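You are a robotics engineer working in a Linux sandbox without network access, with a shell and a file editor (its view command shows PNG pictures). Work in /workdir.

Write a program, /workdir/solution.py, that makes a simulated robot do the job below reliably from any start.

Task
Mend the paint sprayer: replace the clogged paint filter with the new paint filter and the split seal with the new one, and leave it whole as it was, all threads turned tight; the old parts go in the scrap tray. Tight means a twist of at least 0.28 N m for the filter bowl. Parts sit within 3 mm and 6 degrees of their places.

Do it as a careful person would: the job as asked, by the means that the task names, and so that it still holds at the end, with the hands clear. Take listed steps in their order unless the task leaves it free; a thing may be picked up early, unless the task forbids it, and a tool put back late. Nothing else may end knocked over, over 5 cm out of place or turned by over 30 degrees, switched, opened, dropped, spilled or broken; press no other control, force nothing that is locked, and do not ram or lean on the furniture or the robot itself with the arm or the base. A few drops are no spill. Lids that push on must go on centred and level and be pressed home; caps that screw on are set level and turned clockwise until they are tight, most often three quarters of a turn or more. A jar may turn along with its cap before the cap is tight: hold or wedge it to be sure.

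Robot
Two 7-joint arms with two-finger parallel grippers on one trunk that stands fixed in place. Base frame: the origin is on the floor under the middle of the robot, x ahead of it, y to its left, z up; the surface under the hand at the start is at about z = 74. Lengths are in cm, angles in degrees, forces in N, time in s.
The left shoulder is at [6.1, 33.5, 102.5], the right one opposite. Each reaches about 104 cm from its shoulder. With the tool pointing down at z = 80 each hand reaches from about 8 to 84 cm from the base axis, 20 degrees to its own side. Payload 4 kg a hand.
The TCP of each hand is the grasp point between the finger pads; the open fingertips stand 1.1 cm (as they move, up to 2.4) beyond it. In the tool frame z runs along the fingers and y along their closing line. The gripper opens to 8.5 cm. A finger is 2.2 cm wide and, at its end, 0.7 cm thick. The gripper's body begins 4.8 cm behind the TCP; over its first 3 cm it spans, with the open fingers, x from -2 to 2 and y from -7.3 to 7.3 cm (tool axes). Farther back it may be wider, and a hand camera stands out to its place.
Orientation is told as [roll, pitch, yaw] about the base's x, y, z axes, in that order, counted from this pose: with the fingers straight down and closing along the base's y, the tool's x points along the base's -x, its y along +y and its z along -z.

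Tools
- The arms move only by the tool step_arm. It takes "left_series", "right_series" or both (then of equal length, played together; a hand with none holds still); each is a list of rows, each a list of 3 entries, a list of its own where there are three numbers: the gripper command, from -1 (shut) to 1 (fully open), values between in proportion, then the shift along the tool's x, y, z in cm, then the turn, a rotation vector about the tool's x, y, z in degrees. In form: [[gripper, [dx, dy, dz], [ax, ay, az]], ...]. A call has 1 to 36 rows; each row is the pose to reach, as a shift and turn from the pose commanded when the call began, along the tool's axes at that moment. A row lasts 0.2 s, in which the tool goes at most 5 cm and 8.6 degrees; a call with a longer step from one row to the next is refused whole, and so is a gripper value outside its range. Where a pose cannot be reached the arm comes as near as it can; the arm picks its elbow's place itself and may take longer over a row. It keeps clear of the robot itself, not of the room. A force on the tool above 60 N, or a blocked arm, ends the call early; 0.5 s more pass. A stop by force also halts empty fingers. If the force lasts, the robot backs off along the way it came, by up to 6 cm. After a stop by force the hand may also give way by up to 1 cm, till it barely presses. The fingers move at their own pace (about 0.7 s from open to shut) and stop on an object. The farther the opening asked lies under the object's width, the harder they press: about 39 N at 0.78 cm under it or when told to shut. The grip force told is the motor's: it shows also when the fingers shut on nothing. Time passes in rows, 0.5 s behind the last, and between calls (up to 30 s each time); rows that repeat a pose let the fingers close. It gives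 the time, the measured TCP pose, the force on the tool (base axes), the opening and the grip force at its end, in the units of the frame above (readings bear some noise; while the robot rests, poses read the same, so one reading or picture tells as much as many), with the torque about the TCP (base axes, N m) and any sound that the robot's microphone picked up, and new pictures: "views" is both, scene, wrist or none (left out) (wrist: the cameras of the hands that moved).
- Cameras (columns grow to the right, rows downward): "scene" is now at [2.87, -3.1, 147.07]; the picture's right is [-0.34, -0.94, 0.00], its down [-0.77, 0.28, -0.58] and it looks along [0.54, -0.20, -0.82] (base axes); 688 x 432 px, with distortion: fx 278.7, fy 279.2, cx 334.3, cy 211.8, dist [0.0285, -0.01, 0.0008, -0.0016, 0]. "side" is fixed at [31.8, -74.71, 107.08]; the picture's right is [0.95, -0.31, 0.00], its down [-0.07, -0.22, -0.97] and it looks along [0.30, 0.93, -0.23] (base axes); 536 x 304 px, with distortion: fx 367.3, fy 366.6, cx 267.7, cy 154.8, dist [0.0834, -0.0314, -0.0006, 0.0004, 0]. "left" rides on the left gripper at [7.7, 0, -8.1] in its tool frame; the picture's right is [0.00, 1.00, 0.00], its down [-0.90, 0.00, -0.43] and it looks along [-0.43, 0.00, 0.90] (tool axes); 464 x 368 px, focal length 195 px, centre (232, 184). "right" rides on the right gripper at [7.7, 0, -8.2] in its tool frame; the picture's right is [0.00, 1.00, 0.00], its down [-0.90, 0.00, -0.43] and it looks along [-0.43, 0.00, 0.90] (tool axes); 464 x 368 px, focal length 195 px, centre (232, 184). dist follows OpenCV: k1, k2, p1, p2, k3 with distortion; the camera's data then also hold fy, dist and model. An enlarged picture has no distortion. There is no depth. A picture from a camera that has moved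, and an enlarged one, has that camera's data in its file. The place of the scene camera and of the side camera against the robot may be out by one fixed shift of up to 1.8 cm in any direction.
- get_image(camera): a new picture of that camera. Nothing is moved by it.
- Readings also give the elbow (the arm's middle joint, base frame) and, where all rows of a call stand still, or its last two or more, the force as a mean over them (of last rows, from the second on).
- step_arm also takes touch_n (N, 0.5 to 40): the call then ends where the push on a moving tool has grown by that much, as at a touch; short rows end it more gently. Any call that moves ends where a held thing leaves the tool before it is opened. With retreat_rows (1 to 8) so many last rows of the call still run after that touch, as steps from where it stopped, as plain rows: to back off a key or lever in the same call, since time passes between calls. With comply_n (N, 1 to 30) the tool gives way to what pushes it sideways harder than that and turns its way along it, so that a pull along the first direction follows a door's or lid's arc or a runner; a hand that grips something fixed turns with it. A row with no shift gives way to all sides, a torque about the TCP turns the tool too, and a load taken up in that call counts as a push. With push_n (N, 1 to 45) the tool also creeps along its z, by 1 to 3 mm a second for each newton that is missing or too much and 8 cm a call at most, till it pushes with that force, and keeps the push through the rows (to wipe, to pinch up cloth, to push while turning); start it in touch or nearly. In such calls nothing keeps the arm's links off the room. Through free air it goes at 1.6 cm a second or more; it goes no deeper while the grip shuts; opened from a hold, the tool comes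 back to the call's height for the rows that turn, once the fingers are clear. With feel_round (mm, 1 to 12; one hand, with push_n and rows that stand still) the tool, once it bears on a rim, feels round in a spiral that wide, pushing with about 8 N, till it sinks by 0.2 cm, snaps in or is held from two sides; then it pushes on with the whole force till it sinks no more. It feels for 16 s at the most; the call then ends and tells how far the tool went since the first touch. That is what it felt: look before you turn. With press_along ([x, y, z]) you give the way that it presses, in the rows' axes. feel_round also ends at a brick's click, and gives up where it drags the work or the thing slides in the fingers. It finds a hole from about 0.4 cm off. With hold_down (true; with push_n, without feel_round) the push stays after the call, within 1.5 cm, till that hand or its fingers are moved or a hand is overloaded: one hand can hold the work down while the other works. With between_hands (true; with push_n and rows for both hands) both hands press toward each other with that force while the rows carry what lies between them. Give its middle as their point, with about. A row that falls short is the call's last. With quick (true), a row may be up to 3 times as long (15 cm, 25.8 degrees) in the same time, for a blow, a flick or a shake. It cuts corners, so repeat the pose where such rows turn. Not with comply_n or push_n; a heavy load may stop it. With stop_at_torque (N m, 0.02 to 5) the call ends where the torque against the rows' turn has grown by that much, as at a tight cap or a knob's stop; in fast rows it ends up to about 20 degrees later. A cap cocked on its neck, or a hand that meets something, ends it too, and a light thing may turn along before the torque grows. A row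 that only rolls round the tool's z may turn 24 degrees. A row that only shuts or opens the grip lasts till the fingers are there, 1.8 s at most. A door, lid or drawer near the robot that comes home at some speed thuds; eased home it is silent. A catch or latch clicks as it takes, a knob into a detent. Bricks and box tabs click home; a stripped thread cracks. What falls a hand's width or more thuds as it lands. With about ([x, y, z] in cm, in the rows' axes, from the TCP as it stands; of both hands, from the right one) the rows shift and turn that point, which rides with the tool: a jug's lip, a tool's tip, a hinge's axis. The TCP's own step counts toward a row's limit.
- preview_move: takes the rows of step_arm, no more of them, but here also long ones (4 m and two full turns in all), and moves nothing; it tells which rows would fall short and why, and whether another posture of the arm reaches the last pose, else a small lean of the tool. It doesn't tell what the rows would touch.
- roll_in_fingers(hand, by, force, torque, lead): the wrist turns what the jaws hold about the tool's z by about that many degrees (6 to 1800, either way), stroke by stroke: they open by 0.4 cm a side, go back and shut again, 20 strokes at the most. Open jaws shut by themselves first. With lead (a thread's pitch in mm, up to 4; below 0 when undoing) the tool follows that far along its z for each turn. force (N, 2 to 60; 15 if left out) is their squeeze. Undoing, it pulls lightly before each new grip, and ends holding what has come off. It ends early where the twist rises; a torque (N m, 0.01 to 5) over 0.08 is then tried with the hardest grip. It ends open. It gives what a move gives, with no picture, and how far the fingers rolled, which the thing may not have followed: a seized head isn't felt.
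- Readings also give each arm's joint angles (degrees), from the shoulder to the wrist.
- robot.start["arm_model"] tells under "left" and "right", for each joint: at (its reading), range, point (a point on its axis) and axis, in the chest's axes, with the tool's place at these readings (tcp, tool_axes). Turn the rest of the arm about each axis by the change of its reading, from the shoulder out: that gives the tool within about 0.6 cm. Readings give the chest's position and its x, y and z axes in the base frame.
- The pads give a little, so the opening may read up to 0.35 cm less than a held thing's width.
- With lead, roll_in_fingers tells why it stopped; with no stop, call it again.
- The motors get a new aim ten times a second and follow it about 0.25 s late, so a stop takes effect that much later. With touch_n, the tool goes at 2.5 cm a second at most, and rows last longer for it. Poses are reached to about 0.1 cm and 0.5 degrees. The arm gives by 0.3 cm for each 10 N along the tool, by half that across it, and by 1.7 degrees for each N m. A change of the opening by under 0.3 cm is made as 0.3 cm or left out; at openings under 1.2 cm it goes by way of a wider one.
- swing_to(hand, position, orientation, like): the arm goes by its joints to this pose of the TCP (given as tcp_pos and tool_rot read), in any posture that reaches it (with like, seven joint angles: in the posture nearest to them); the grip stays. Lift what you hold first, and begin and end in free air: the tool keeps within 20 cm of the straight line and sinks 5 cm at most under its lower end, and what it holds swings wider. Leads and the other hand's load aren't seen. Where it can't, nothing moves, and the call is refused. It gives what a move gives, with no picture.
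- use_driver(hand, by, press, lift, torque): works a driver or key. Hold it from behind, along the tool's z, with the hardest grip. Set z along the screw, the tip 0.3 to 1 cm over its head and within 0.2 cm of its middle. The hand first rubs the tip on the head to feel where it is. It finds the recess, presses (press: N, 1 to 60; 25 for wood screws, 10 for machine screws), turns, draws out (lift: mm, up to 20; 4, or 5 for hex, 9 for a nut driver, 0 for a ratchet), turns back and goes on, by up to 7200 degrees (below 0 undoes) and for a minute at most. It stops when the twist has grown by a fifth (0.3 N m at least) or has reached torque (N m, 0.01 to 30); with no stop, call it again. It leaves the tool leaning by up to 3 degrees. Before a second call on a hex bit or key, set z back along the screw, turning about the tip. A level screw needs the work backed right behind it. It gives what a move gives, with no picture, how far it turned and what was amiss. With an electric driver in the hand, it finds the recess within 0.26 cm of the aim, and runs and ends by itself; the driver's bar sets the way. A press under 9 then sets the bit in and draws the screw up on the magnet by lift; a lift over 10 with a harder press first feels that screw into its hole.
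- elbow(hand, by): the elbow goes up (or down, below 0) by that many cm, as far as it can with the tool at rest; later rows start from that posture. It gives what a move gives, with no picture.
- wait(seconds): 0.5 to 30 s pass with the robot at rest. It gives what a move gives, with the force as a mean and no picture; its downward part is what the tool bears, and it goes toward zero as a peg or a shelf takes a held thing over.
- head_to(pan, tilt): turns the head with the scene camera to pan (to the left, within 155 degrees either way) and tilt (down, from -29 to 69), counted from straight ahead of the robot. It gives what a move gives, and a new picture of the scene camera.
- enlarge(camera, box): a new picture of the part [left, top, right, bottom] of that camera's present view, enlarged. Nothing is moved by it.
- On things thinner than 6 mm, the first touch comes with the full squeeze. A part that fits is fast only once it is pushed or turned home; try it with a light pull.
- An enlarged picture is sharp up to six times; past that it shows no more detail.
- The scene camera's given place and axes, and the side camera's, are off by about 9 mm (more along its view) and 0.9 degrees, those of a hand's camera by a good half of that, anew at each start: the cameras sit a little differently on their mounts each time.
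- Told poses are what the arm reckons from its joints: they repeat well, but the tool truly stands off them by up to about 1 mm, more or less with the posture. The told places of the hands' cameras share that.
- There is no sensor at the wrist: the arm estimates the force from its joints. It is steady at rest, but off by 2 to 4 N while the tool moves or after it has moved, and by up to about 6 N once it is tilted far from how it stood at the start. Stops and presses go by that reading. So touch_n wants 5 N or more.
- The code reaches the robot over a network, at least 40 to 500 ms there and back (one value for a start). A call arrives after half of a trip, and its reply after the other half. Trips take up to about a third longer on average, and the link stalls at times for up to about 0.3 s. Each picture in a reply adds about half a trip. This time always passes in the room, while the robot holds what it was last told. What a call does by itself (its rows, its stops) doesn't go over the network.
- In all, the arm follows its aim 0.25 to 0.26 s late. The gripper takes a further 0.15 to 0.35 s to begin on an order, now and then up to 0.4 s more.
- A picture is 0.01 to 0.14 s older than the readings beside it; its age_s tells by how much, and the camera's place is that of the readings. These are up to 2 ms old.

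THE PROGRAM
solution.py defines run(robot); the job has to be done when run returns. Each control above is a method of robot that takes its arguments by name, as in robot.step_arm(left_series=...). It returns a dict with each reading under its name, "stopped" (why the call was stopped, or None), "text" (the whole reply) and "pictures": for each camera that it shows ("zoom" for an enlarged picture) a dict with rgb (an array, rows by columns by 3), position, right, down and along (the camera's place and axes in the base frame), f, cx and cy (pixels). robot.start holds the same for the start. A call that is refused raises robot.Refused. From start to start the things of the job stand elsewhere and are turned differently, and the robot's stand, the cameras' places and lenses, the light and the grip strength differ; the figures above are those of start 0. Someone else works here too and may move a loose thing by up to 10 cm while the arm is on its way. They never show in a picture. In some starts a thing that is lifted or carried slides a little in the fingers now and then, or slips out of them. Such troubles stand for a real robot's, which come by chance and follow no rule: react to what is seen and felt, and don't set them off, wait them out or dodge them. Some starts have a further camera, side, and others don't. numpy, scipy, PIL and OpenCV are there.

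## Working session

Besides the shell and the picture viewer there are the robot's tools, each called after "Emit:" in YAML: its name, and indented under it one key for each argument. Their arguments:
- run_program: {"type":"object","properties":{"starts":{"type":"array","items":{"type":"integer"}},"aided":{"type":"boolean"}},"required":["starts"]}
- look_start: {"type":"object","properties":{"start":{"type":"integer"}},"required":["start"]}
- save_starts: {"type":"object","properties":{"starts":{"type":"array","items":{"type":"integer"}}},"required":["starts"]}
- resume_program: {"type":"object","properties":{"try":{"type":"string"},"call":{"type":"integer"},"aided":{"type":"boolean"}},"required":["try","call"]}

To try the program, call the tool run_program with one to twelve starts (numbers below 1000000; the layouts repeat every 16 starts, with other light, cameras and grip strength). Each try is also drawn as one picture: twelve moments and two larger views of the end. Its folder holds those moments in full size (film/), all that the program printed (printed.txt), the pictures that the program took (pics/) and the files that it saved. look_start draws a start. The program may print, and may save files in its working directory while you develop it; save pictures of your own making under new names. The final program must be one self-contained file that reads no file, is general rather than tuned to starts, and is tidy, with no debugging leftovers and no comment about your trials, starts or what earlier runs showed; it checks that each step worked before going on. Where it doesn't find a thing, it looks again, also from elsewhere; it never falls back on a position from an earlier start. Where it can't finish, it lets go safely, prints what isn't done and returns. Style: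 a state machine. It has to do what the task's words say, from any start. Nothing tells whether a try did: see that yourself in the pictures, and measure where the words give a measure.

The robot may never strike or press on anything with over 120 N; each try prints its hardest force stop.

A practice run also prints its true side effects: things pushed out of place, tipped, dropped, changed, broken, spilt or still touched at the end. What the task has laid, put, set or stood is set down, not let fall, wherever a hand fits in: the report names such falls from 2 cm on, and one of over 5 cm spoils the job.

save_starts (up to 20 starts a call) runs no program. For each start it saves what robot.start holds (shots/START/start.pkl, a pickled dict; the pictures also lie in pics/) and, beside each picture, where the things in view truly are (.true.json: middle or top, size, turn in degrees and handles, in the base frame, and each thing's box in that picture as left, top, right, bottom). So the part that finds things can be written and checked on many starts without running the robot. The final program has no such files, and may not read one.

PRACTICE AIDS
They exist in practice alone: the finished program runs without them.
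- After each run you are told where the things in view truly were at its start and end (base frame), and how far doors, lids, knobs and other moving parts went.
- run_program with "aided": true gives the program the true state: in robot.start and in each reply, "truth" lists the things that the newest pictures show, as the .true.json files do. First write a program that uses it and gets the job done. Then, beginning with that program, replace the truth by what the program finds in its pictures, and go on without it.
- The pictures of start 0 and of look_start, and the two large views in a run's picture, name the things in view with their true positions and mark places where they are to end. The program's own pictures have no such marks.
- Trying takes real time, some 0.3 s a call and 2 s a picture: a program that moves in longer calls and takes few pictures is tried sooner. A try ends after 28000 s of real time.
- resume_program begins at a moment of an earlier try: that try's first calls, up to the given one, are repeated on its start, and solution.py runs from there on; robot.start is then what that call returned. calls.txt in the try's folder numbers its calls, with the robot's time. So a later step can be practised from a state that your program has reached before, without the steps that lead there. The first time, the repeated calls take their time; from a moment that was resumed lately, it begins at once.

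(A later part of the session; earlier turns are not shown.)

Emit:
run_program:
  starts: [0,1,2,3,5,9,11,14]
  aided: true

```text
start 0: the program ran to its end; ended at 844 s after 187 calls; force stops 0; side effects: none; picture: runs/039_start0/film.png
truly, at the start (base frame, cm): new seal middle [66.5, -7.5, 76.6], turned 180.0 degrees; new paint filter middle [60.7, -2.3, 77.6], turned 95.0 degrees; filter bowl middle [59.0, 5.0, 84.6], turned -90.0 degrees; scrap tray top [50.8, -17.5, 74.4], turned -93.0 degrees; scrap tray middle [50.8, -17.5, 75.5], turned -93.0 degrees; tub of joint compound middle [52.0, -57.0, 93.5], turned -76.0 degrees
truly, at the end (base frame, cm): new seal middle [66.5, -7.5, 76.6], turned 180.0 degrees; new paint filter middle [60.7, -2.3, 77.6], turned 95.0 degrees; filter bowl middle [59.0, 5.0, 85.4], turned -60.0 degrees; scrap tray top [50.8, -17.5, 74.4], turned -93.0 degrees; tub of joint compound middle [52.0, -57.0, 93.5], turned -76.0 degrees; cup of water middle [51.0, -77.0, 93.5], turned -86.0 degrees; countertop sample middle [55.0, 39.5, 74.9], turned 3.0 degrees; brown mailer right front ear middle [49.8, 57.7, 74.1], turned to -0.0 degrees (shut 90.0, open 0.0); brown mailer right inner wall middle [59.0, 49.8, 74.1], turned to 0.0 degrees (shut 90.0, open 0.0); brown mailer right wall top middle [59.0, 53.3, 74.1], turned to 0.0 degrees (shut 90.0, open 0.0); brown mailer right outer wall middle [59.0, 56.9, 74.1], turned to 0.0 degrees (shut 90.0, open 0.0); brown mailer front wall middle [49.7, 70.0, 74.1], turned to 0.0 degrees (shut 90.0, open 0.0)
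truly, parts that move: brown mailer right front ear turns from 90 (shut) to 0 (open) degrees: -0 at the start, -0 to -0 on the way, -0 at the end; brown mailer right inner wall turns from 90 (shut) to 0 (open) degrees: 0 at the start, 0 to 0 on the way, 0 at the end; brown mailer right wall top turns from 90 (shut) to 0 (open) degrees: 0 at the start, 0 to 0 on the way, 0 at the end; brown mailer right outer wall turns from 90 (shut) to 0 (open) degrees: 0 at the start, 0 to 0 on the way, 0 at the end; brown mailer front wall turns from 90 (shut) to 0 (open) degrees: 0 at the start, 0 to 0 on the way, 0 at the end; brown mailer right back ear turns from 90 (shut) to 0 (open) degrees: 0 at the start, 0 to 0 on the way, 0 at the end
take_off_bowl: the left hand was stopped: stopped in row 6 (left hand): the held thing left the tool; the commanded pose is now the measured one
take_off_bowl: the bowl does not come off its thread
take_off_bowl: the bowl does not come off its thread
take_off_bowl: the bowl does not come off its thread
Not done: the clogged filter is not in the tray; the split seal is not in the tray; the new seal is not fitted; the new filter is not fitted; the bowl is not tight.

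start 1: the program ran to its end; ended at 510 s after 173 calls; force stops 0; side effects: sprayer old filter was dropped, not set down; picture: runs/039_start1/film.png
truly, at the start (base frame, cm): new seal middle [66.5, -7.5, 76.6], turned 180.0 degrees; new paint filter middle [65.7, 1.5, 77.6], turned -12.0 degrees; filter bowl middle [59.0, 5.0, 84.6], turned -90.0 degrees; scrap tray top [51.6, -6.8, 74.4], turned -175.0 degrees; scrap tray middle [51.6, -6.8, 75.5], turned -175.0 degrees; countertop sample middle [55.0, 39.5, 74.9], turned 3.0 degrees
truly, at the end (base frame, cm): new seal middle [66.5, -7.5, 76.6], turned 180.0 degrees; new paint filter middle [65.8, 2.3, 77.6], turned -10.0 degrees; filter bowl middle [49.1, 26.5, 79.4], turned 44.0 degrees; clogged paint filter middle [63.5, -2.3, 75.2], turned 87.0 degrees; split seal middle [59.0, 5.0, 81.0], turned -90.0 degrees; scrap tray top [51.6, -6.8, 74.4], turned -175.0 degrees; tub of joint compound middle [52.0, -57.0, 93.5], turned -76.0 degrees; cup of water middle [51.0, -77.0, 93.5], turned -86.0 degrees; countertop sample middle [55.0, 39.5, 74.9], turned 3.0 degrees; brown mailer right front ear middle [49.8, 57.7, 74.1], turned to -0.0 degrees (shut 90.0, open 0.0); compound mixer paddle middle [75.7, -62.0, 126.9], turned to -0.0 degrees (shut 0.0, open 360.0); brown mailer right inner wall middle [59.0, 49.8, 74.1], turned to 0.0 degrees (shut 90.0, open 0.0); brown mailer right wall top middle [59.0, 53.3, 74.1], turned to 0.0 degrees (shut 90.0, open 0.0); brown mailer right outer wall middle [59.0, 56.9, 74.1], turned to 0.0 degrees (shut 90.0, open 0.0); brown mailer front wall middle [49.7, 70.0, 74.1], turned to 0.0 degrees (shut 90.0, open 0.0)
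truly, parts that move: compound mixer paddle turns from 0 (shut) to 360 (open) degrees: -0 at the start, -0 to -0 on the way, -0 at the end; brown mailer right front ear turns from 90 (shut) to 0 (open) degrees: -0 at the start, -0 to -0 on the way, -0 at the end; brown mailer right inner wall turns from 90 (shut) to 0 (open) degrees: 0 at the start, 0 to 0 on the way, 0 at the end; brown mailer right wall top turns from 90 (shut) to 0 (open) degrees: 0 at the start, 0 to 0 on the way, 0 at the end; brown mailer right outer wall turns from 90 (shut) to 0 (open) degrees: 0 at the start, 0 to 0 on the way, 0 at the end; brown mailer front wall turns from 90 (shut) to 0 (open) degrees: 0 at the start, 0 to 0 on the way, 0 at the end; brown mailer right back ear turns from 90 (shut) to 0 (open) degrees: 0 at the start, 0 to 0 on the way, 0 at the end; brown mailer right lid wing turns from 90 (shut) to 0 (open) degrees: 0 at the start, 0 to 0 on the way, 0 at the end
scrap_filter: dev drop
scrap_filter: no hand fits round the old filter
scrap_filter: no hand fits round the old filter
scrap_filter: no hand fits round the old filter
Not done: the clogged filter is not in the tray; the split seal is not in the tray; the new seal is not fitted; the new filter is not fitted; the bowl is not on; the bowl is not tight.

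start 2: the program ran to its end; ended at 577 s after 226 calls; force stops 0; side effects: sprayer old filter was dropped, not set down; sprayer old seal was dropped, not set down; picture: runs/039_start2/film.png
truly, at the start (base frame, cm): new seal middle [66.5, -2.5, 76.6], turned 180.0 degrees; new paint filter middle [75.7, -11.0, 77.6], turned -57.0 degrees; filter bowl middle [59.0, 10.0, 84.6], turned -90.0 degrees; scrap tray top [71.1, 11.4, 74.4], turned 90.0 degrees
truly, at the end (base frame, cm): new seal middle [66.5, -2.5, 76.6], turned 180.0 degrees; new paint filter middle [75.7, -11.0, 77.6], turned -57.0 degrees; filter bowl middle [68.2, 35.1, 79.4], turned -47.0 degrees; clogged paint filter middle [72.1, 3.3, 77.6], turned -126.0 degrees; split seal middle [83.1, 16.3, 74.2], turned -136.0 degrees; scrap tray top [71.1, 11.3, 74.4], turned 90.0 degrees; tub of joint compound middle [52.0, -52.0, 93.5], turned -76.0 degrees; cup of water middle [51.0, -72.0, 93.5], turned -86.0 degrees; compound mixer paddle middle [75.7, -57.0, 126.9], turned to -0.0 degrees (shut 0.0, open 360.0); countertop sample middle [55.0, 44.5, 74.9], turned 3.0 degrees; brown mailer right front ear middle [49.8, 62.7, 74.1], turned to -0.0 degrees (shut 90.0, open 0.0); brown mailer right inner wall middle [59.0, 54.8, 74.1], turned to 0.0 degrees (shut 90.0, open 0.0); brown mailer right wall top middle [59.0, 58.3, 74.1], turned to 0.0 degrees (shut 90.0, open 0.0); brown mailer right outer wall middle [59.0, 61.9, 74.1], turned to 0.0 degrees (shut 90.0, open 0.0)
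truly, parts that move: compound mixer paddle turns from 0 (shut) to 360 (open) degrees: -0 at the start, -0 to -0 on the way, -0 at the end; brown mailer right front ear turns from 90 (shut) to 0 (open) degrees: -0 at the start, -0 to -0 on the way, -0 at the end; brown mailer right inner wall turns from 90 (shut) to 0 (open) degrees: 0 at the start, 0 to 0 on the way, 0 at the end; brown mailer right wall top turns from 90 (shut) to 0 (open) degrees: 0 at the start, 0 to 0 on the way, 0 at the end; brown mailer right outer wall turns from 90 (shut) to 0 (open) degrees: 0 at the start, 0 to 0 on the way, 0 at the end; brown mailer right back ear turns from 90 (shut) to 0 (open) degrees: 0 at the start, 0 to 0 on the way, 0 at the end; brown mailer right lid wing turns from 90 (shut) to 0 (open) degrees: 0 at the start, 0 to 0 on the way, 0 at the end
scrap_filter: dev drop
The old filter does not show anywhere.
scrap_seal: dev drop
scrap_seal: no hand fits round the old seal
scrap_seal: no hand fits round the old seal
scrap_seal: no hand fits round the old seal
Not done: the clogged filter is not in the tray; the split seal is not in the tray; the new seal is not fitted; the new filter is not fitted; the bowl is not on; the bowl is not tight.

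start 3: the program ran to its end; ended at 467 s after 167 calls; force stops 0; side effects: sprayer old filter was dropped, not set down; picture: runs/039_start3/film.png
truly, at the start (base frame, cm): new seal middle [66.5, -12.5, 76.6], turned 180.0 degrees; new paint filter middle [75.6, -0.6, 77.6], turned 28.0 degrees; filter bowl middle [59.0, 0.0, 84.6], turned -90.0 degrees; scrap tray top [61.3, -25.3, 74.4], turned -122.0 degrees; scrap tray middle [61.3, -25.3, 75.5], turned -122.0 degrees; countertop sample middle [55.0, 34.5, 74.9], turned 3.0 degrees
truly, at the end (base frame, cm): new seal middle [66.5, -12.5, 76.6], turned 180.0 degrees; new paint filter middle [75.6, -0.6, 77.6], turned 28.0 degrees; filter bowl middle [68.2, 1.1, 79.4], turned -86.0 degrees; clogged paint filter middle [61.0, -6.0, 75.2], turned 82.0 degrees; split seal middle [59.0, 0.1, 81.0], turned -90.0 degrees; scrap tray top [61.3, -25.3, 74.4], turned -122.0 degrees; tub of joint compound middle [52.0, -62.0, 93.5], turned -76.0 degrees; brown mailer right front ear middle [49.8, 52.7, 74.1], turned to -0.0 degrees (shut 90.0, open 0.0); countertop sample middle [55.0, 34.5, 74.9], turned 3.0 degrees; brown mailer right inner wall middle [59.0, 44.8, 74.1], turned to 0.0 degrees (shut 90.0, open 0.0); brown mailer right wall top middle [59.0, 48.3, 74.1], turned to 0.0 degrees (shut 90.0, open 0.0); brown mailer right outer wall middle [59.0, 51.9, 74.1], turned to 0.0 degrees (shut 90.0, open 0.0); cup of water middle [51.0, -82.0, 93.5], turned -86.0 degrees; brown mailer front wall middle [49.7, 65.0, 74.1], turned to 0.0 degrees (shut 90.0, open 0.0); brown mailer middle [59.0, 65.0, 74.1], turned -90.0 degrees
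truly, parts that move: brown mailer right front ear turns from 90 (shut) to 0 (open) degrees: -0 at the start, -0 to -0 on the way, -0 at the end; brown mailer right inner wall turns from 90 (shut) to 0 (open) degrees: 0 at the start, 0 to 0 on the way, 0 at the end; brown mailer right wall top turns from 90 (shut) to 0 (open) degrees: 0 at the start, 0 to 0 on the way, 0 at the end; brown mailer right outer wall turns from 90 (shut) to 0 (open) degrees: 0 at the start, 0 to 0 on the way, 0 at the end; brown mailer front wall turns from 90 (shut) to 0 (open) degrees: 0 at the start, 0 to 0 on the way, 0 at the end
scrap_filter: dev drop
scrap_filter: no hand fits round the old filter
scrap_filter: no hand fits round the old filter
scrap_filter: no hand fits round the old filter
Not done: the clogged filter is not in the tray; the split seal is not in the tray; the new seal is not fitted; the new filter is not fitted; the bowl is not on; the bowl is not tight.

start 5: the program ran to its end; ended at 504 s after 172 calls; force stops 0; side effects: sprayer old filter was dropped, not set down; picture: runs/039_start5/film.png
truly, at the start (base frame, cm): new seal middle [66.5, -12.5, 76.6], turned -180.0 degrees; new paint filter middle [51.5, 1.6, 77.6], turned -99.0 degrees; filter bowl middle [59.0, 0.0, 84.6], turned -90.0 degrees; scrap tray top [53.2, -11.6, 74.4], turned -98.0 degrees; countertop sample middle [55.0, 34.5, 74.9], turned 3.0 degrees; scrap tray middle [53.2, -11.6, 75.5], turned -98.0 degrees
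truly, at the end (base frame, cm): new seal middle [66.4, -12.5, 76.6], turned 180.0 degrees; new paint filter middle [51.5, 1.6, 77.6], turned -99.0 degrees; filter bowl middle [68.3, 25.1, 79.4], turned -58.0 degrees; clogged paint filter middle [66.8, 5.8, 75.2], turned 110.0 degrees; split seal middle [59.1, 0.0, 81.0], turned -93.0 degrees; scrap tray top [53.1, -11.7, 74.4], turned -98.0 degrees; tub of joint compound middle [52.0, -62.0, 93.5], turned -76.0 degrees; brown mailer right front ear middle [49.7, 52.8, 74.1], turned to -0.0 degrees (shut 90.0, open 0.0); countertop sample middle [55.0, 34.5, 74.9], turned 3.0 degrees; brown mailer right inner wall middle [59.0, 44.8, 74.1], turned to 0.0 degrees (shut 90.0, open 0.0); brown mailer right wall top middle [59.0, 48.3, 74.1], turned to 0.0 degrees (shut 90.0, open 0.0); brown mailer right outer wall middle [59.0, 51.9, 74.1], turned to 0.0 degrees (shut 90.0, open 0.0); cup of water middle [51.0, -82.0, 93.5], turned -86.0 degrees; compound mixer paddle middle [75.8, -67.0, 126.9], turned to -0.0 degrees (shut 0.0, open 360.0); brown mailer front wall middle [49.6, 65.0, 74.1], turned to 0.0 degrees (shut 90.0, open 0.0); brown mailer middle [59.0, 65.0, 74.1], turned -90.0 degrees
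truly, parts that move: compound mixer paddle turns from 0 (shut) to 360 (open) degrees: -0 at the start, -0 to -0 on the way, -0 at the end; brown mailer right front ear turns from 90 (shut) to 0 (open) degrees: -0 at the start, -0 to -0 on the way, -0 at the end; brown mailer right inner wall turns from 90 (shut) to 0 (open) degrees: 0 at the start, 0 to 0 on the way, 0 at the end; brown mailer right wall top turns from 90 (shut) to 0 (open) degrees: 0 at the start, 0 to 0 on the way, 0 at the end; brown mailer right outer wall turns from 90 (shut) to 0 (open) degrees: 0 at the start, 0 to 0 on the way, 0 at the end; brown mailer front wall turns from 90 (shut) to 0 (open) degrees: 0 at the start, 0 to 0 on the way, 0 at the end; brown mailer right back ear turns from 90 (shut) to 0 (open) degrees: 0 at the start, 0 to 0 on the way, 0 at the end; brown mailer right lid wing turns from 90 (shut) to 0 (open) degrees: 0 at the start, 0 to 0 on the way, 0 at the end
scrap_filter: dev drop
scrap_filter: no hand fits round the old filter
scrap_filter: no hand fits round the old filter
scrap_filter: no hand fits round the old filter
Not done: the clogged filter is not in the tray; the split seal is not in the tray; the new seal is not fitted; the new filter is not fitted; the bowl is not on; the bowl is not tight.

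start 9: the program ran to its end; ended at 598 s after 239 calls; force stops 0; side effects: sprayer old seal was dropped, not set down; picture: runs/039_start9/film.png
truly, at the start (base frame, cm): new seal middle [66.5, -7.5, 76.6], turned 180.0 degrees; new paint filter middle [77.9, -10.7, 77.6], turned 134.0 degrees; filter bowl middle [59.0, 5.0, 84.6], turned -90.0 degrees; scrap tray top [50.5, -16.2, 74.4], turned -90.0 degrees; scrap tray middle [50.5, -16.2, 75.5], turned -90.0 degrees; tub of joint compound middle [52.0, -57.0, 93.5], turned -76.0 degrees
truly, at the end (base frame, cm): new seal middle [60.2, -1.2, 74.2], turned 37.0 degrees; new paint filter middle [77.9, -10.7, 77.6], turned 134.0 degrees; filter bowl middle [69.2, 2.5, 79.4], turned -57.0 degrees; clogged paint filter middle [49.1, -17.8, 75.6], turned -1.0 degrees; split seal middle [52.9, -16.2, 74.6], turned 128.0 degrees; scrap tray top [50.5, -16.2, 74.4], turned -90.0 degrees; tub of joint compound middle [52.0, -57.0, 93.5], turned -76.0 degrees; cup of water middle [51.0, -77.0, 93.5], turned -86.0 degrees; countertop sample middle [55.0, 39.5, 74.9], turned 3.0 degrees; brown mailer right front ear middle [49.8, 57.7, 74.1], turned to -0.0 degrees (shut 90.0, open 0.0); compound mixer paddle middle [75.7, -62.0, 126.9], turned to -0.0 degrees (shut 0.0, open 360.0); brown mailer right inner wall middle [59.0, 49.8, 74.1], turned to 0.0 degrees (shut 90.0, open 0.0); brown mailer right wall top middle [59.0, 53.3, 74.1], turned to 0.0 degrees (shut 90.0, open 0.0); brown mailer right outer wall middle [59.0, 56.9, 74.1], turned to 0.0 degrees (shut 90.0, open 0.0); brown mailer front wall middle [49.7, 70.0, 74.1], turned to 0.0 degrees (shut 90.0, open 0.0)
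truly, parts that move: compound mixer paddle turns from 0 (shut) to 360 (open) degrees: -0 at the start, -0 to -0 on the way, -0 at the end; brown mailer right front ear turns from 90 (shut) to 0 (open) degrees: -0 at the start, -0 to -0 on the way, -0 at the end; brown mailer right inner wall turns from 90 (shut) to 0 (open) degrees: 0 at the start, 0 to 0 on the way, 0 at the end; brown mailer right wall top turns from 90 (shut) to 0 (open) degrees: 0 at the start, 0 to 0 on the way, 0 at the end; brown mailer right outer wall turns from 90 (shut) to 0 (open) degrees: 0 at the start, 0 to 0 on the way, 0 at the end; brown mailer front wall turns from 90 (shut) to 0 (open) degrees: 0 at the start, 0 to 0 on the way, 0 at the end; brown mailer right back ear turns from 90 (shut) to 0 (open) degrees: 0 at the start, 0 to 0 on the way, 0 at the end
scrap_filter: dev drop
scrap_filter: no hand fits round the old filter
scrap_seal: dev drop
fit_seal: dev drop
fit_seal: the new seal is not where it was
Not done: the new seal is not fitted; the new filter is not fitted; the bowl is not on; the bowl is not tight.

start 11: the program ran to its end; ended at 942 s after 358 calls; force stops 0; side effects: sprayer old filter on the floor; sprayer old filter was dropped, not set down; picture: runs/039_start11/film.png
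truly, at the start (base frame, cm): new seal middle [66.5, -2.5, 76.6], turned 180.0 degrees; new paint filter middle [70.9, 2.5, 77.6], turned -135.0 degrees; filter bowl middle [59.0, 10.0, 84.6], turned -90.0 degrees; scrap tray top [54.3, -2.3, 74.4], turned -112.0 degrees; scrap tray middle [54.3, -2.3, 75.5], turned -112.0 degrees; tub of joint compound middle [52.0, -52.0, 93.5], turned -76.0 degrees
truly, at the end (base frame, cm): new seal middle [59.0, 10.0, 81.0], turned -169.0 degrees; new paint filter middle [59.0, 10.0, 84.4], turned -159.0 degrees; filter bowl middle [59.0, 10.0, 84.6], turned -145.0 degrees; clogged paint filter middle [27.1, 0.2, 1.2], turned 106.0 degrees; split seal middle [61.0, 15.1, 76.7], turned 76.0 degrees; scrap tray top [54.0, -2.3, 74.4], turned -111.0 degrees; tub of joint compound middle [52.0, -52.0, 93.5], turned -76.0 degrees; cup of water middle [51.0, -72.0, 93.5], turned -86.0 degrees; countertop sample middle [55.0, 44.5, 74.9], turned 3.0 degrees; compound mixer paddle middle [75.7, -57.0, 126.9], turned to -0.0 degrees (shut 0.0, open 360.0); brown mailer right front ear middle [49.8, 62.7, 74.1], turned to -0.0 degrees (shut 90.0, open 0.0); brown mailer right inner wall middle [59.0, 54.8, 74.1], turned to 0.0 degrees (shut 90.0, open 0.0); brown mailer right wall top middle [59.0, 58.3, 74.1], turned to 0.0 degrees (shut 90.0, open 0.0); brown mailer right outer wall middle [59.0, 61.9, 74.1], turned to 0.0 degrees (shut 90.0, open 0.0)
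truly, parts that move: compound mixer paddle turns from 0 (shut) to 360 (open) degrees: -0 at the start, -0 to -0 on the way, -0 at the end; brown mailer right front ear turns from 90 (shut) to 0 (open) degrees: -0 at the start, -0 to -0 on the way, -0 at the end; brown mailer right inner wall turns from 90 (shut) to 0 (open) degrees: 0 at the start, 0 to 0 on the way, 0 at the end; brown mailer right wall top turns from 90 (shut) to 0 (open) degrees: 0 at the start, 0 to 0 on the way, 0 at the end; brown mailer right outer wall turns from 90 (shut) to 0 (open) degrees: 0 at the start, 0 to 0 on the way, 0 at the end; brown mailer right back ear turns from 90 (shut) to 0 (open) degrees: 0 at the start, 0 to 0 on the way, 0 at the end; brown mailer right lid wing turns from 90 (shut) to 0 (open) degrees: 0 at the start, 0 to 0 on the way, 0 at the end
scrap_filter: dev drop
The old filter does not show anywhere.
scrap_seal: dev drop
The old seal does not show anywhere.
fit_seal: dev drop
fit_filter: dev drop
Not done: the clogged filter is not in the tray; the split seal is not in the tray.

start 14: the program ran to its end; ended at 644 s after 254 calls; force stops 0; side effects: sprayer old filter was dropped, not set down; sprayer old seal was dropped, not set down; picture: runs/039_start14/film.png
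truly, at the start (base frame, cm): new seal middle [66.5, -7.5, 76.6], turned 180.0 degrees; new paint filter middle [67.7, -15.0, 77.6], turned -88.0 degrees; filter bowl middle [59.0, 5.0, 84.6], turned -90.0 degrees; scrap tray top [54.4, -8.5, 74.4], turned -105.0 degrees; scrap tray middle [54.4, -8.5, 75.5], turned -105.0 degrees; tub of joint compound middle [52.0, -57.0, 93.5], turned -76.0 degrees
truly, at the end (base frame, cm): new seal middle [60.3, -2.2, 75.8], turned 37.0 degrees; new paint filter middle [67.7, -15.0, 77.6], turned -88.0 degrees; filter bowl middle [68.2, 30.2, 79.4], turned -56.0 degrees; clogged paint filter middle [53.2, -5.4, 75.6], turned -146.0 degrees; split seal middle [51.8, -10.3, 74.6], turned -132.0 degrees; scrap tray top [54.4, -8.5, 74.4], turned -105.0 degrees; tub of joint compound middle [52.0, -57.0, 93.5], turned -76.0 degrees; cup of water middle [51.0, -77.0, 93.5], turned -86.0 degrees; countertop sample middle [55.0, 39.5, 74.9], turned 3.0 degrees; brown mailer right front ear middle [49.8, 57.7, 74.1], turned to -0.0 degrees (shut 90.0, open 0.0); compound mixer paddle middle [75.7, -62.0, 126.9], turned to -0.0 degrees (shut 0.0, open 360.0); brown mailer right inner wall middle [59.0, 49.8, 74.1], turned to 0.0 degrees (shut 90.0, open 0.0); brown mailer right wall top middle [59.0, 53.3, 74.1], turned to 0.0 degrees (shut 90.0, open 0.0); brown mailer right outer wall middle [59.0, 56.9, 74.1], turned to 0.0 degrees (shut 90.0, open 0.0); brown mailer front wall middle [49.7, 70.0, 74.1], turned to 0.0 degrees (shut 90.0, open 0.0)
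truly, parts that move: compound mixer paddle turns from 0 (shut) to 360 (open) degrees: -0 at the start, -0 to -0 on the way, -0 at the end; brown mailer right front ear turns from 90 (shut) to 0 (open) degrees: -0 at the start, -0 to -0 on the way, -0 at the end; brown mailer right inner wall turns from 90 (shut) to 0 (open) degrees: 0 at the start, 0 to 0 on the way, 0 at the end; brown mailer right wall top turns from 90 (shut) to 0 (open) degrees: 0 at the start, 0 to 0 on the way, 0 at the end; brown mailer right outer wall turns from 90 (shut) to 0 (open) degrees: 0 at the start, 0 to 0 on the way, 0 at the end; brown mailer front wall turns from 90 (shut) to 0 (open) degrees: 0 at the start, 0 to 0 on the way, 0 at the end; brown mailer right back ear turns from 90 (shut) to 0 (open) degrees: 0 at the start, 0 to 0 on the way, 0 at the end; brown mailer right lid wing turns from 90 (shut) to 0 (open) degrees: 0 at the start, 0 to 0 on the way, 0 at the end
scrap_filter: dev drop
scrap_seal: dev drop
fit_seal: dev drop
fit_seal: no hand fits round the new seal
fit_seal: no hand fits round the new seal
Not done: the new seal is not fitted; the new filter is not fitted; the bowl is not on; the bowl is not tight.
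```

```bash
cd /workdir && for d in $(ls -d runs/039*); do echo == $d; grep -E "DROPPED|LOCATED|PRINT|Error" $d/log.txt | awk '/DROPPED/{f=1} f' | grep -v "dev drop" | grep -v "LOCATED bowl True" | cut -c1-5,19-150 | head -16; done
```

```text
== runs/039_start0
== runs/039_start1
[ 97  DROPPED old filter 0.27 [56.06 -0.11 92.57]
[107  LOCATED old filter True [63.62 -2.23 75.18] [ 1.   -0.06  0.  ] truth ([63.5, -2.3, 75.2], 90)
[116  LOCATED new filter True [65.86  2.36 77.6 ] [0. 0. 1.] truth ([65.8, 2.3, 77.6], 0)
[116  PRINT scrap_filter: no hand fits round the old filter
[125  LOCATED old filter True [63.63 -2.23 75.18] [ 1.   -0.06  0.  ] truth ([63.5, -2.3, 75.2], 90)
[134  LOCATED new filter True [65.86  2.36 77.6 ] [0. 0. 1.] truth ([65.8, 2.3, 77.6], 0)
[134  PRINT scrap_filter: no hand fits round the old filter
[143  LOCATED old filter True [63.44 -2.23 75.18] [ 1.   -0.06  0.  ] truth ([63.5, -2.3, 75.2], 90)
[152  LOCATED new filter True [65.87  2.36 77.6 ] [0. 0. 1.] truth ([65.8, 2.3, 77.6], 0)
[152  PRINT scrap_filter: no hand fits round the old filter
[161  LOCATED old filter True [63.63 -2.23 75.18] [ 1.   -0.06  0.  ] truth ([63.5, -2.3, 75.2], 90)
[170  LOCATED new filter True [65.87  2.39 77.6 ] [0. 0. 1.] truth ([65.8, 2.3, 77.6], 0)
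[173  PRINT Not done: the clogged filter is not in the tray; the split seal is not in the tray; the new seal is not fitted; the new filte
== runs/039_start11
[101  DROPPED old filter 0.63 [56.73 -0.54 90.59]
[150  LOCATED old filter False   truth ([27.1, 0.2, 1.2], 90)
[150  PRINT The old filter does not show anywhere.
[158  LOCATED new filter True [70.95  2.39 77.6 ] [0. 0. 1.] truth ([70.9, 2.5, 77.6], 0)
[175  DROPPED old seal 0.16 [58.57  7.19 89.43]
[202  LOCATED old seal False   truth ([61.0, 15.1, 76.7], 118)
[202  PRINT The old seal does not show anywhere.
[210  LOCATED new filter True [70.91  2.4  77.6 ] [0. 0. 1.] truth ([70.9, 2.5, 77.6], 0)
[225  DROPPED new seal 0.16 [65.08 -1.7  89.48]
[235  LOCATED new seal True [54.62 -0.74 74.64] [0. 0. 1.] truth ([54.5, -0.7, 74.6], 0)
[244  LOCATED new filter True [70.9   2.42 77.6 ] [0. 0. 1.] truth ([70.9, 2.5, 77.6], 0)
[285  DROPPED new filter 0.63 [61.37  8.29 92.51]
[295  LOCATED new filter True [73.03  5.45 75.18] [0.94 0.35 0.  ] truth ([73.2, 5.6, 75.2], 90)
[358  PRINT Not done: the clogged filter is not in the tray; the split seal is not in the tray.
== runs/039_start14
[ 98  DROPPED old filter 0.55 [57.17 -4.89 91.03]
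[108  LOCATED old filter True [53.41 -5.79 74.72] [-0.54  0.84 -0.01] truth ([52.8, -5.7, 75.6], 90)
[118  LOCATED new filter True [ 67.71 -15.07  77.6 ] [0. 0. 1.] truth ([67.7, -15.0, 77.6], 0)
[133  DROPPED old seal 0.69 [ 52.43 -11.19  84.52]
[143  LOCATED old seal True [ 51.78 -10.34  74.64] [0. 0. 1.] truth ([51.8, -10.3, 74.6], 0)
[153  LOCATED new filter True [ 67.7 -15.1  77.6] [0. 0. 1.] truth ([67.7, -15.0, 77.6], 0)
[169  DROPPED new seal 0.69 [58.92  4.81 89.61]
[179  LOCATED new seal True [60.22 -2.37 75.79] [-0.43 -0.4   0.81] truth ([60.3, -2.2, 75.8], 126)
[189  LOCATED new filter True [ 67.7  -15.06  77.6 ] [0. 0. 1.] truth ([67.7, -15.0, 77.6], 0)
[189  PRINT fit_seal: no hand fits round the new seal
[212  LOCATED new seal True [59.92 -2.99 74.19] [-0.04 -0.12  0.99] truth ([60.3, -2.2, 75.8], 126)
[221  LOCATED new filter True [ 67.71 -15.08  77.6 ] [0. 0. 1.] truth ([67.7, -15.0, 77.6], 0)
[221  PRINT fit_seal: no hand fits round the new seal
[247  LOCATED new seal True [60.   -2.72 74.59] [ 0.01 -0.22  0.98] truth ([60.3, -2.2, 75.8], 126)
[254  PRINT Not done: the new seal is not fitted; the new filter is not fitted; the bowl is not on; the bowl is not tight.
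== runs/039_start2
[ 94  DROPPED old filter 0.86 [69.48 12.93 85.15]
[132  LOCATED old filter False   truth ([72.1, 3.3, 77.6], 0)
[132  PRINT The old filter does not show anywhere.
[140  LOCATED new filter True [ 75.64 -10.94  77.6 ] [0. 0. 1.] truth ([75.7, -11.0, 77.6], 0)
[156  DROPPED old seal 0.43 [70.07  8.63 89.49]
[166  LOCATED old seal True [82.92 16.38 74.24] [0. 0. 1.] truth ([83.1, 16.3, 74.2], 0)
[174  LOCATED new filter True [ 75.58 -10.93  77.6 ] [0. 0. 1.] truth ([75.7, -11.0, 77.6], 0)
[174  PRINT scrap_seal: no hand fits round the old seal
[183  LOCATED old seal True [82.7  16.09 74.41] [0.04 0.26 0.96] truth ([83.1, 16.3, 74.2], 0)
[191  LOCATED new filter True [ 75.58 -10.93  77.6 ] [0. 0. 1.] truth ([75.7, -11.0, 77.6], 0)
[191  PRINT scrap_seal: no hand fits round the old seal
[200  LOCATED old seal True [82.69 16.24 74.2 ] [0.14 0.21 0.97] truth ([83.1, 16.3, 74.2], 0)
[208  LOCATED new filter True [ 75.57 -10.95  77.6 ] [0. 0. 1.] truth ([75.7, -11.0, 77.6], 0)
[208  PRINT scrap_seal: no hand fits round the old seal
[219  LOCATED old seal True [82.87 16.32 73.96] [ 0.2  -0.15  0.97] truth ([83.1, 16.3, 74.2], 0)
[226  PRINT Not done: the clogged filter is not in the tray; the split seal is not in the tray; the new seal is not fitted; the new filte
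== runs/039_start3
[ 95  DROPPED old filter 0.46 [ 61.84 -15.59  91.85]
[105  LOCATED old filter True [61.04 -6.3  75.18] [ 0.99 -0.13  0.  ] truth ([61.0, -6.0, 75.2], 90)
[113  LOCATED new filter True [75.56 -0.83 77.6 ] [0. 0. 1.] truth ([75.6, -0.6, 77.6], 0)
[113  PRINT scrap_filter: no hand fits round the old filter
[122  LOCATED old filter True [61.06 -6.21 75.18] [ 0.99 -0.14  0.  ] truth ([61.0, -6.0, 75.2], 90)
[130  LOCATED new filter True [75.53 -0.8  77.6 ] [0. 0. 1.] truth ([75.6, -0.6, 77.6], 0)
[130  PRINT scrap_filter: no hand fits round the old filter
[139  LOCATED old filter True [61.08 -6.22 75.18] [ 0.99 -0.14  0.  ] truth ([61.0, -6.0, 75.2], 90)
[147  LOCATED new filter True [75.54 -0.85 77.6 ] [0. 0. 1.] truth ([75.6, -0.6, 77.6], 0)
[147  PRINT scrap_filter: no hand fits round the old filter
[156  LOCATED old filter True [61.07 -6.22 75.18] [ 0.99 -0.14  0.  ] truth ([61.0, -6.0, 75.2], 90)
[164  LOCATED new filter True [75.55 -0.79 77.6 ] [0. 0. 1.] truth ([75.6, -0.6, 77.6], 0)
[167  PRINT Not done: the clogged filter is not in the tray; the split seal is not in the tray; the new seal is not fitted; the new filte
== runs/039_start5
[ 96  DROPPED old filter 0.43 [56.85 -4.71 91.67]
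[106  LOCATED old filter True [67.29  6.5  74.02] [ 0.93  0.36 -0.05] truth ([66.8, 5.8, 75.2], 90)
[115  LOCATED new filter True [51.69  1.63 77.6 ] [0. 0. 1.] truth ([51.5, 1.6, 77.6], 0)
[115  PRINT scrap_filter: no hand fits round the old filter
[125  LOCATED old filter True [67.84  5.94 74.12] [ 0.94  0.32 -0.1 ] truth ([66.8, 5.8, 75.2], 90)
[133  LOCATED new filter True [51.67  1.65 77.6 ] [0. 0. 1.] truth ([51.5, 1.6, 77.6], 0)
[133  PRINT scrap_filter: no hand fits round the old filter
[143  LOCATED old filter True [66.96  5.78 75.18] [0.93 0.36 0.  ] truth ([66.8, 5.8, 75.2], 90)
[151  LOCATED new filter True [51.69  1.63 77.6 ] [0. 0. 1.] truth ([51.5, 1.6, 77.6], 0)
[151  PRINT scrap_filter: no hand fits round the old filter
[160  LOCATED old filter True [66.73  5.79 75.18] [0.94 0.35 0.  ] truth ([66.8, 5.8, 75.2], 90)
[169  LOCATED new filter True [51.65  1.63 77.6 ] [0. 0. 1.] truth ([51.5, 1.6, 77.6], 0)
[172  PRINT Not done: the clogged filter is not in the tray; the split seal is not in the tray; the new seal is not fitted; the new filte
== runs/039_start9
[ 91  DROPPED old filter 0.65 [ 52.28 -15.16  90.59]
[106  LOCATED old filter True [48.94 -2.35 74.42] [0.44 0.89 0.07] truth ([49.2, -2.8, 75.2], 90)
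[114  LOCATED new filter True [ 77.82 -10.74  77.6 ] [0. 0. 1.] truth ([77.9, -10.7, 77.6], 0)
[114  PRINT scrap_filter: no hand fits round the old filter
[123  LOCATED old filter True [49.37 -2.78 75.18] [0.41 0.91 0.  ] truth ([49.2, -2.8, 75.2], 90)
[131  LOCATED new filter True [ 77.84 -10.73  77.6 ] [0. 0. 1.] truth ([77.9, -10.7, 77.6], 0)
[166  DROPPED old seal 0.85 [ 53.26 -16.26  84.55]
[176  LOCATED old seal True [ 52.89 -16.18  74.64] [0. 0. 1.] truth ([52.9, -16.2, 74.6], 0)
[184  LOCATED new filter True [ 77.84 -10.76  77.6 ] [0. 0. 1.] truth ([77.9, -10.7, 77.6], 0)
[202  DROPPED new seal 0.85 [58.92  5.11 85.47]
[212  LOCATED new seal True [59.82 -1.27 74.86] [ 0.01 -0.02  1.  ] truth ([60.2, -1.2, 74.2], 180)
[220  LOCATED new filter True [ 77.83 -10.75  77.6 ] [0. 0. 1.] truth ([77.9, -10.7, 77.6], 0)
[223  PRINT fit_seal: the new seal is not where it was
[232  LOCATED new seal True [59.92 -1.26 74.24] [0. 0. 1.] truth ([60.2, -1.2, 74.2], 180)
[239  PRINT Not done: the new seal is not fitted; the new filter is not fitted; the bowl is not on; the bowl is not tight.
```

```bash
cd /workdir && awk '/STATE take_off_bowl/{f=1} f' runs/039_start0/log.txt | grep -v "STATE decide" | cut -c1-330 | head -42; sed -n 60,72p runs/039_start0/calls.txt
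```

```text
[ 53  112.5   7.1] STATE take_off_bowl
[ 55  116.3   8.0] GRIP bowl left slant 0 at [58.99  5.04 89.43] lean [0. 0.] hd 60 posture [10.8 70.1 85.2 10.4] risk 0.0 part [58.99  5.04 84.6 ] truth ([59.0, 5.0, 84.6], 0)
[ 58  122.3   8.1] see bowl [58.98  5.05 84.64] [-0. -0.  1.] 0.71 1 truth ([59.0, 5.0, 84.6], 0)
[ 65  197.2   8.1] roll_in_fingers {'hand': 'left', 'by': -1480.0, 'force': 30, 'lead': -2} -> ['fingers rolled: -820.0', 'strokes: 5']
[ 66  272.6   8.1] roll_in_fingers {'hand': 'left', 'by': -660.0, 'force': 30, 'lead': -2} -> ['fingers rolled: -660.0', 'strokes: 5']
[ 70  281.9   8.1] step_arm {'views': 'none'} -> ['stopped in row 6 (left hand): the held thing left the tool; the commanded pose is now the measured one']
[ 70  281.9   8.1] PRINT take_off_bowl: the left hand was stopped: stopped in row 6 (left hand): the held thing left the tool; the commanded pose is now the measured one
[ 70  281.9   8.1] STATE recover
[ 77  297.8   8.4] STATE find_part
[ 79  301.3  11.0] see bowl [59.02  5.07 85.44] [-0. -0.  1.] 0.84 2 truth ([59.0, 5.0, 85.4], 0)
[ 81  306.7  14.6] see bowl [59.07  5.07 85.44] [-0.  0.  1.] 0.85 3 truth ([59.0, 5.0, 85.4], 0)
[ 81  306.7  14.6] LOCATED bowl True [59.07  5.07 85.44] [-0.  0.  1.] truth ([59.0, 5.0, 85.4], 0)
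[ 81  306.7  14.6] STATE find_part
[ 83  313.2  15.3] see new filter [60.73 -2.24 78.28] [ 0. -0.  1.] 1.0 2 truth ([60.7, -2.3, 77.6], 0)
[ 85  316.9  16.4] see new filter [60.77 -2.23 77.66] [0.01 0.   1.  ] 0.98 3 truth ([60.7, -2.3, 77.6], 0)
[ 85  316.9  16.4] LOCATED new filter True [60.77 -2.23 77.6 ] [0. 0. 1.] truth ([60.7, -2.3, 77.6], 0)
[ 85  316.9  16.4] STATE take_off_bowl
[ 88  324.5  17.3] GRIP bowl left slant 0 at [59.07  5.07 90.27] lean [-0. -0.] hd 52 posture [10.6 71.3 93.9 10.2] risk 0.0 part [59.07  5.07 85.44] truth ([59.0, 5.0, 85.4], 0)
[ 91  331.1  17.4] see bowl [58.98  5.05 85.41] [-0.  0.  1.] 0.72 1 truth ([59.0, 5.0, 85.4], 0)
[ 98  355.7  17.4] roll_in_fingers {'hand': 'left', 'by': np.float64(-322.9087105080562), 'force': 30, 'lead': -2} -> ['fingers rolled: -21.0', 'strokes: 2', 'stopped: it turns too hard, or the strokes slip, at about 1.36 N m']
[ 99  370.8  17.5] roll_in_fingers {'hand': 'left', 'by': np.float64(-301.9087105080562), 'force': 30, 'lead': -2} -> ['fingers rolled: -21.0', 'strokes: 2', 'stopped: it turns too hard, or the strokes slip, at about 1.39 N m']
[100  385.2  17.5] roll_in_fingers {'hand': 'left', 'by': np.float64(-280.9087105080562), 'force': 30, 'lead': -2} -> ['fingers rolled: -13.0', 'strokes: 2', 'stopped: it turns too hard, or the strokes slip, at about 1.38 N m']
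[101  400.1  17.5] roll_in_fingers {'hand': 'left', 'by': np.float64(-267.9087105080562), 'force': 30, 'lead': -2} -> ['fingers rolled: -21.0', 'strokes: 2', 'stopped: it turns too hard, or the strokes slip, at about 1.36 N m']
[102  414.5  17.5] roll_in_fingers {'hand': 'left', 'by': np.float64(-246.90871050805617), 'force': 30, 'lead': -2} -> ['fingers rolled: -14.0', 'strokes: 2', 'stopped: it turns too hard, or the strokes slip, at about 1.37 N m']
[103  429.1  17.5] roll_in_fingers {'hand': 'left', 'by': np.float64(-232.90871050805617), 'force': 30, 'lead': -2} -> ['fingers rolled: -20.0', 'strokes: 2', 'stopped: it turns too hard, or the strokes slip, at about 1.34 N m']
[104  443.5  17.5] roll_in_fingers {'hand': 'left', 'by': np.float64(-212.90871050805617), 'force': 30, 'lead': -2} -> ['fingers rolled: -21.0', 'strokes: 2', 'stopped: it turns too hard, or the strokes slip, at about 1.37 N m']
[105  457.8  17.5] roll_in_fingers {'hand': 'left', 'by': np.float64(-191.90871050805617), 'force': 30, 'lead': -2} -> ['fingers rolled: -14.0', 'strokes: 2', 'stopped: it turns too hard, or the strokes slip, at about 1.37 N m']
[106  460.0  17.5] PRINT take_off_bowl: the bowl does not come off its thread
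[106  460.0  17.5] STATE recover
[111  471.7  17.7] STATE find_part
[113  475.5  20.2] see bowl [59.17  5.12 85.44] [-0.03 -0.01  1.  ] 0.82 2 truth ([59.0, 5.0, 85.4], 0)
[115  480.8  23.9] see bowl [59.05  5.05 85.46] [-0.  0.  1.] 0.8 4 truth ([59.0, 5.0, 85.4], 0)
[115  480.8  23.9] LOCATED bowl True [59.05  5.05 85.46] [-0.  0.  1.] truth ([59.0, 5.0, 85.4], 0)
[115  480.8  23.9] STATE find_part
[117  487.5  24.6] see new filter [60.72 -2.24 78.37] [ 0. -0.  1.] 1.0 2 truth ([60.7, -2.3, 77.6], 0)
[119  491.1  25.6] see new filter [60.77 -2.23 77.66] [0.01 0.   1.  ] 0.98 3 truth ([60.7, -2.3, 77.6], 0)
[119  491.1  25.6] LOCATED new filter True [60.77 -2.23 77.6 ] [0. 0. 1.] truth ([60.7, -2.3, 77.6], 0)
[119  491.1  25.6] STATE take_off_bowl
[122  498.7  26.6] GRIP bowl left slant 0 at [59.05  5.05 90.29] lean [-0. -0.] hd 53 posture [10.5 71.4 92.3 10.3] risk 0.0 part [59.05  5.05 85.46] truth ([59.0, 5.0, 85.4], 0)
[125  505.6  26.7] see bowl [58.96  5.05 85.42] [-0. -0.  1.] 0.74 1 truth ([59.0, 5.0, 85.4], 0)
[133  531.3  26.7] roll_in_fingers {'hand': 'left', 'by': np.float64(-287.28302877916235), 'force': 30, 'lead': -2} -> ['fingers rolled: -13.0', 'strokes: 2', 'stopped: it turns too hard, or the strokes slip, at about 1.35 N m']
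[134  545.8  26.7] roll_in_fingers {'hand': 'left', 'by': np.float64(-274.28302877916235), 'force': 30, 'lead': -2} -> ['fingers rolled: -21.0', 'strokes: 2', 'stopped: it turns too hard, or the strokes slip, at about 1.35 N m']
60 125.5 s step_arm
61 126.8 s step_arm
62 128.2 s step_arm
63 131.1 s step_arm
64 132.4 s step_arm
65 197.2 s roll_in_fingers
66 272.6 s roll_in_fingers
67 275.1 s step_arm
68 278.0 s step_arm
69 280.1 s step_arm
70 281.9 s step_arm
71 283.2 s step_arm
72 285.3 s step_arm
```

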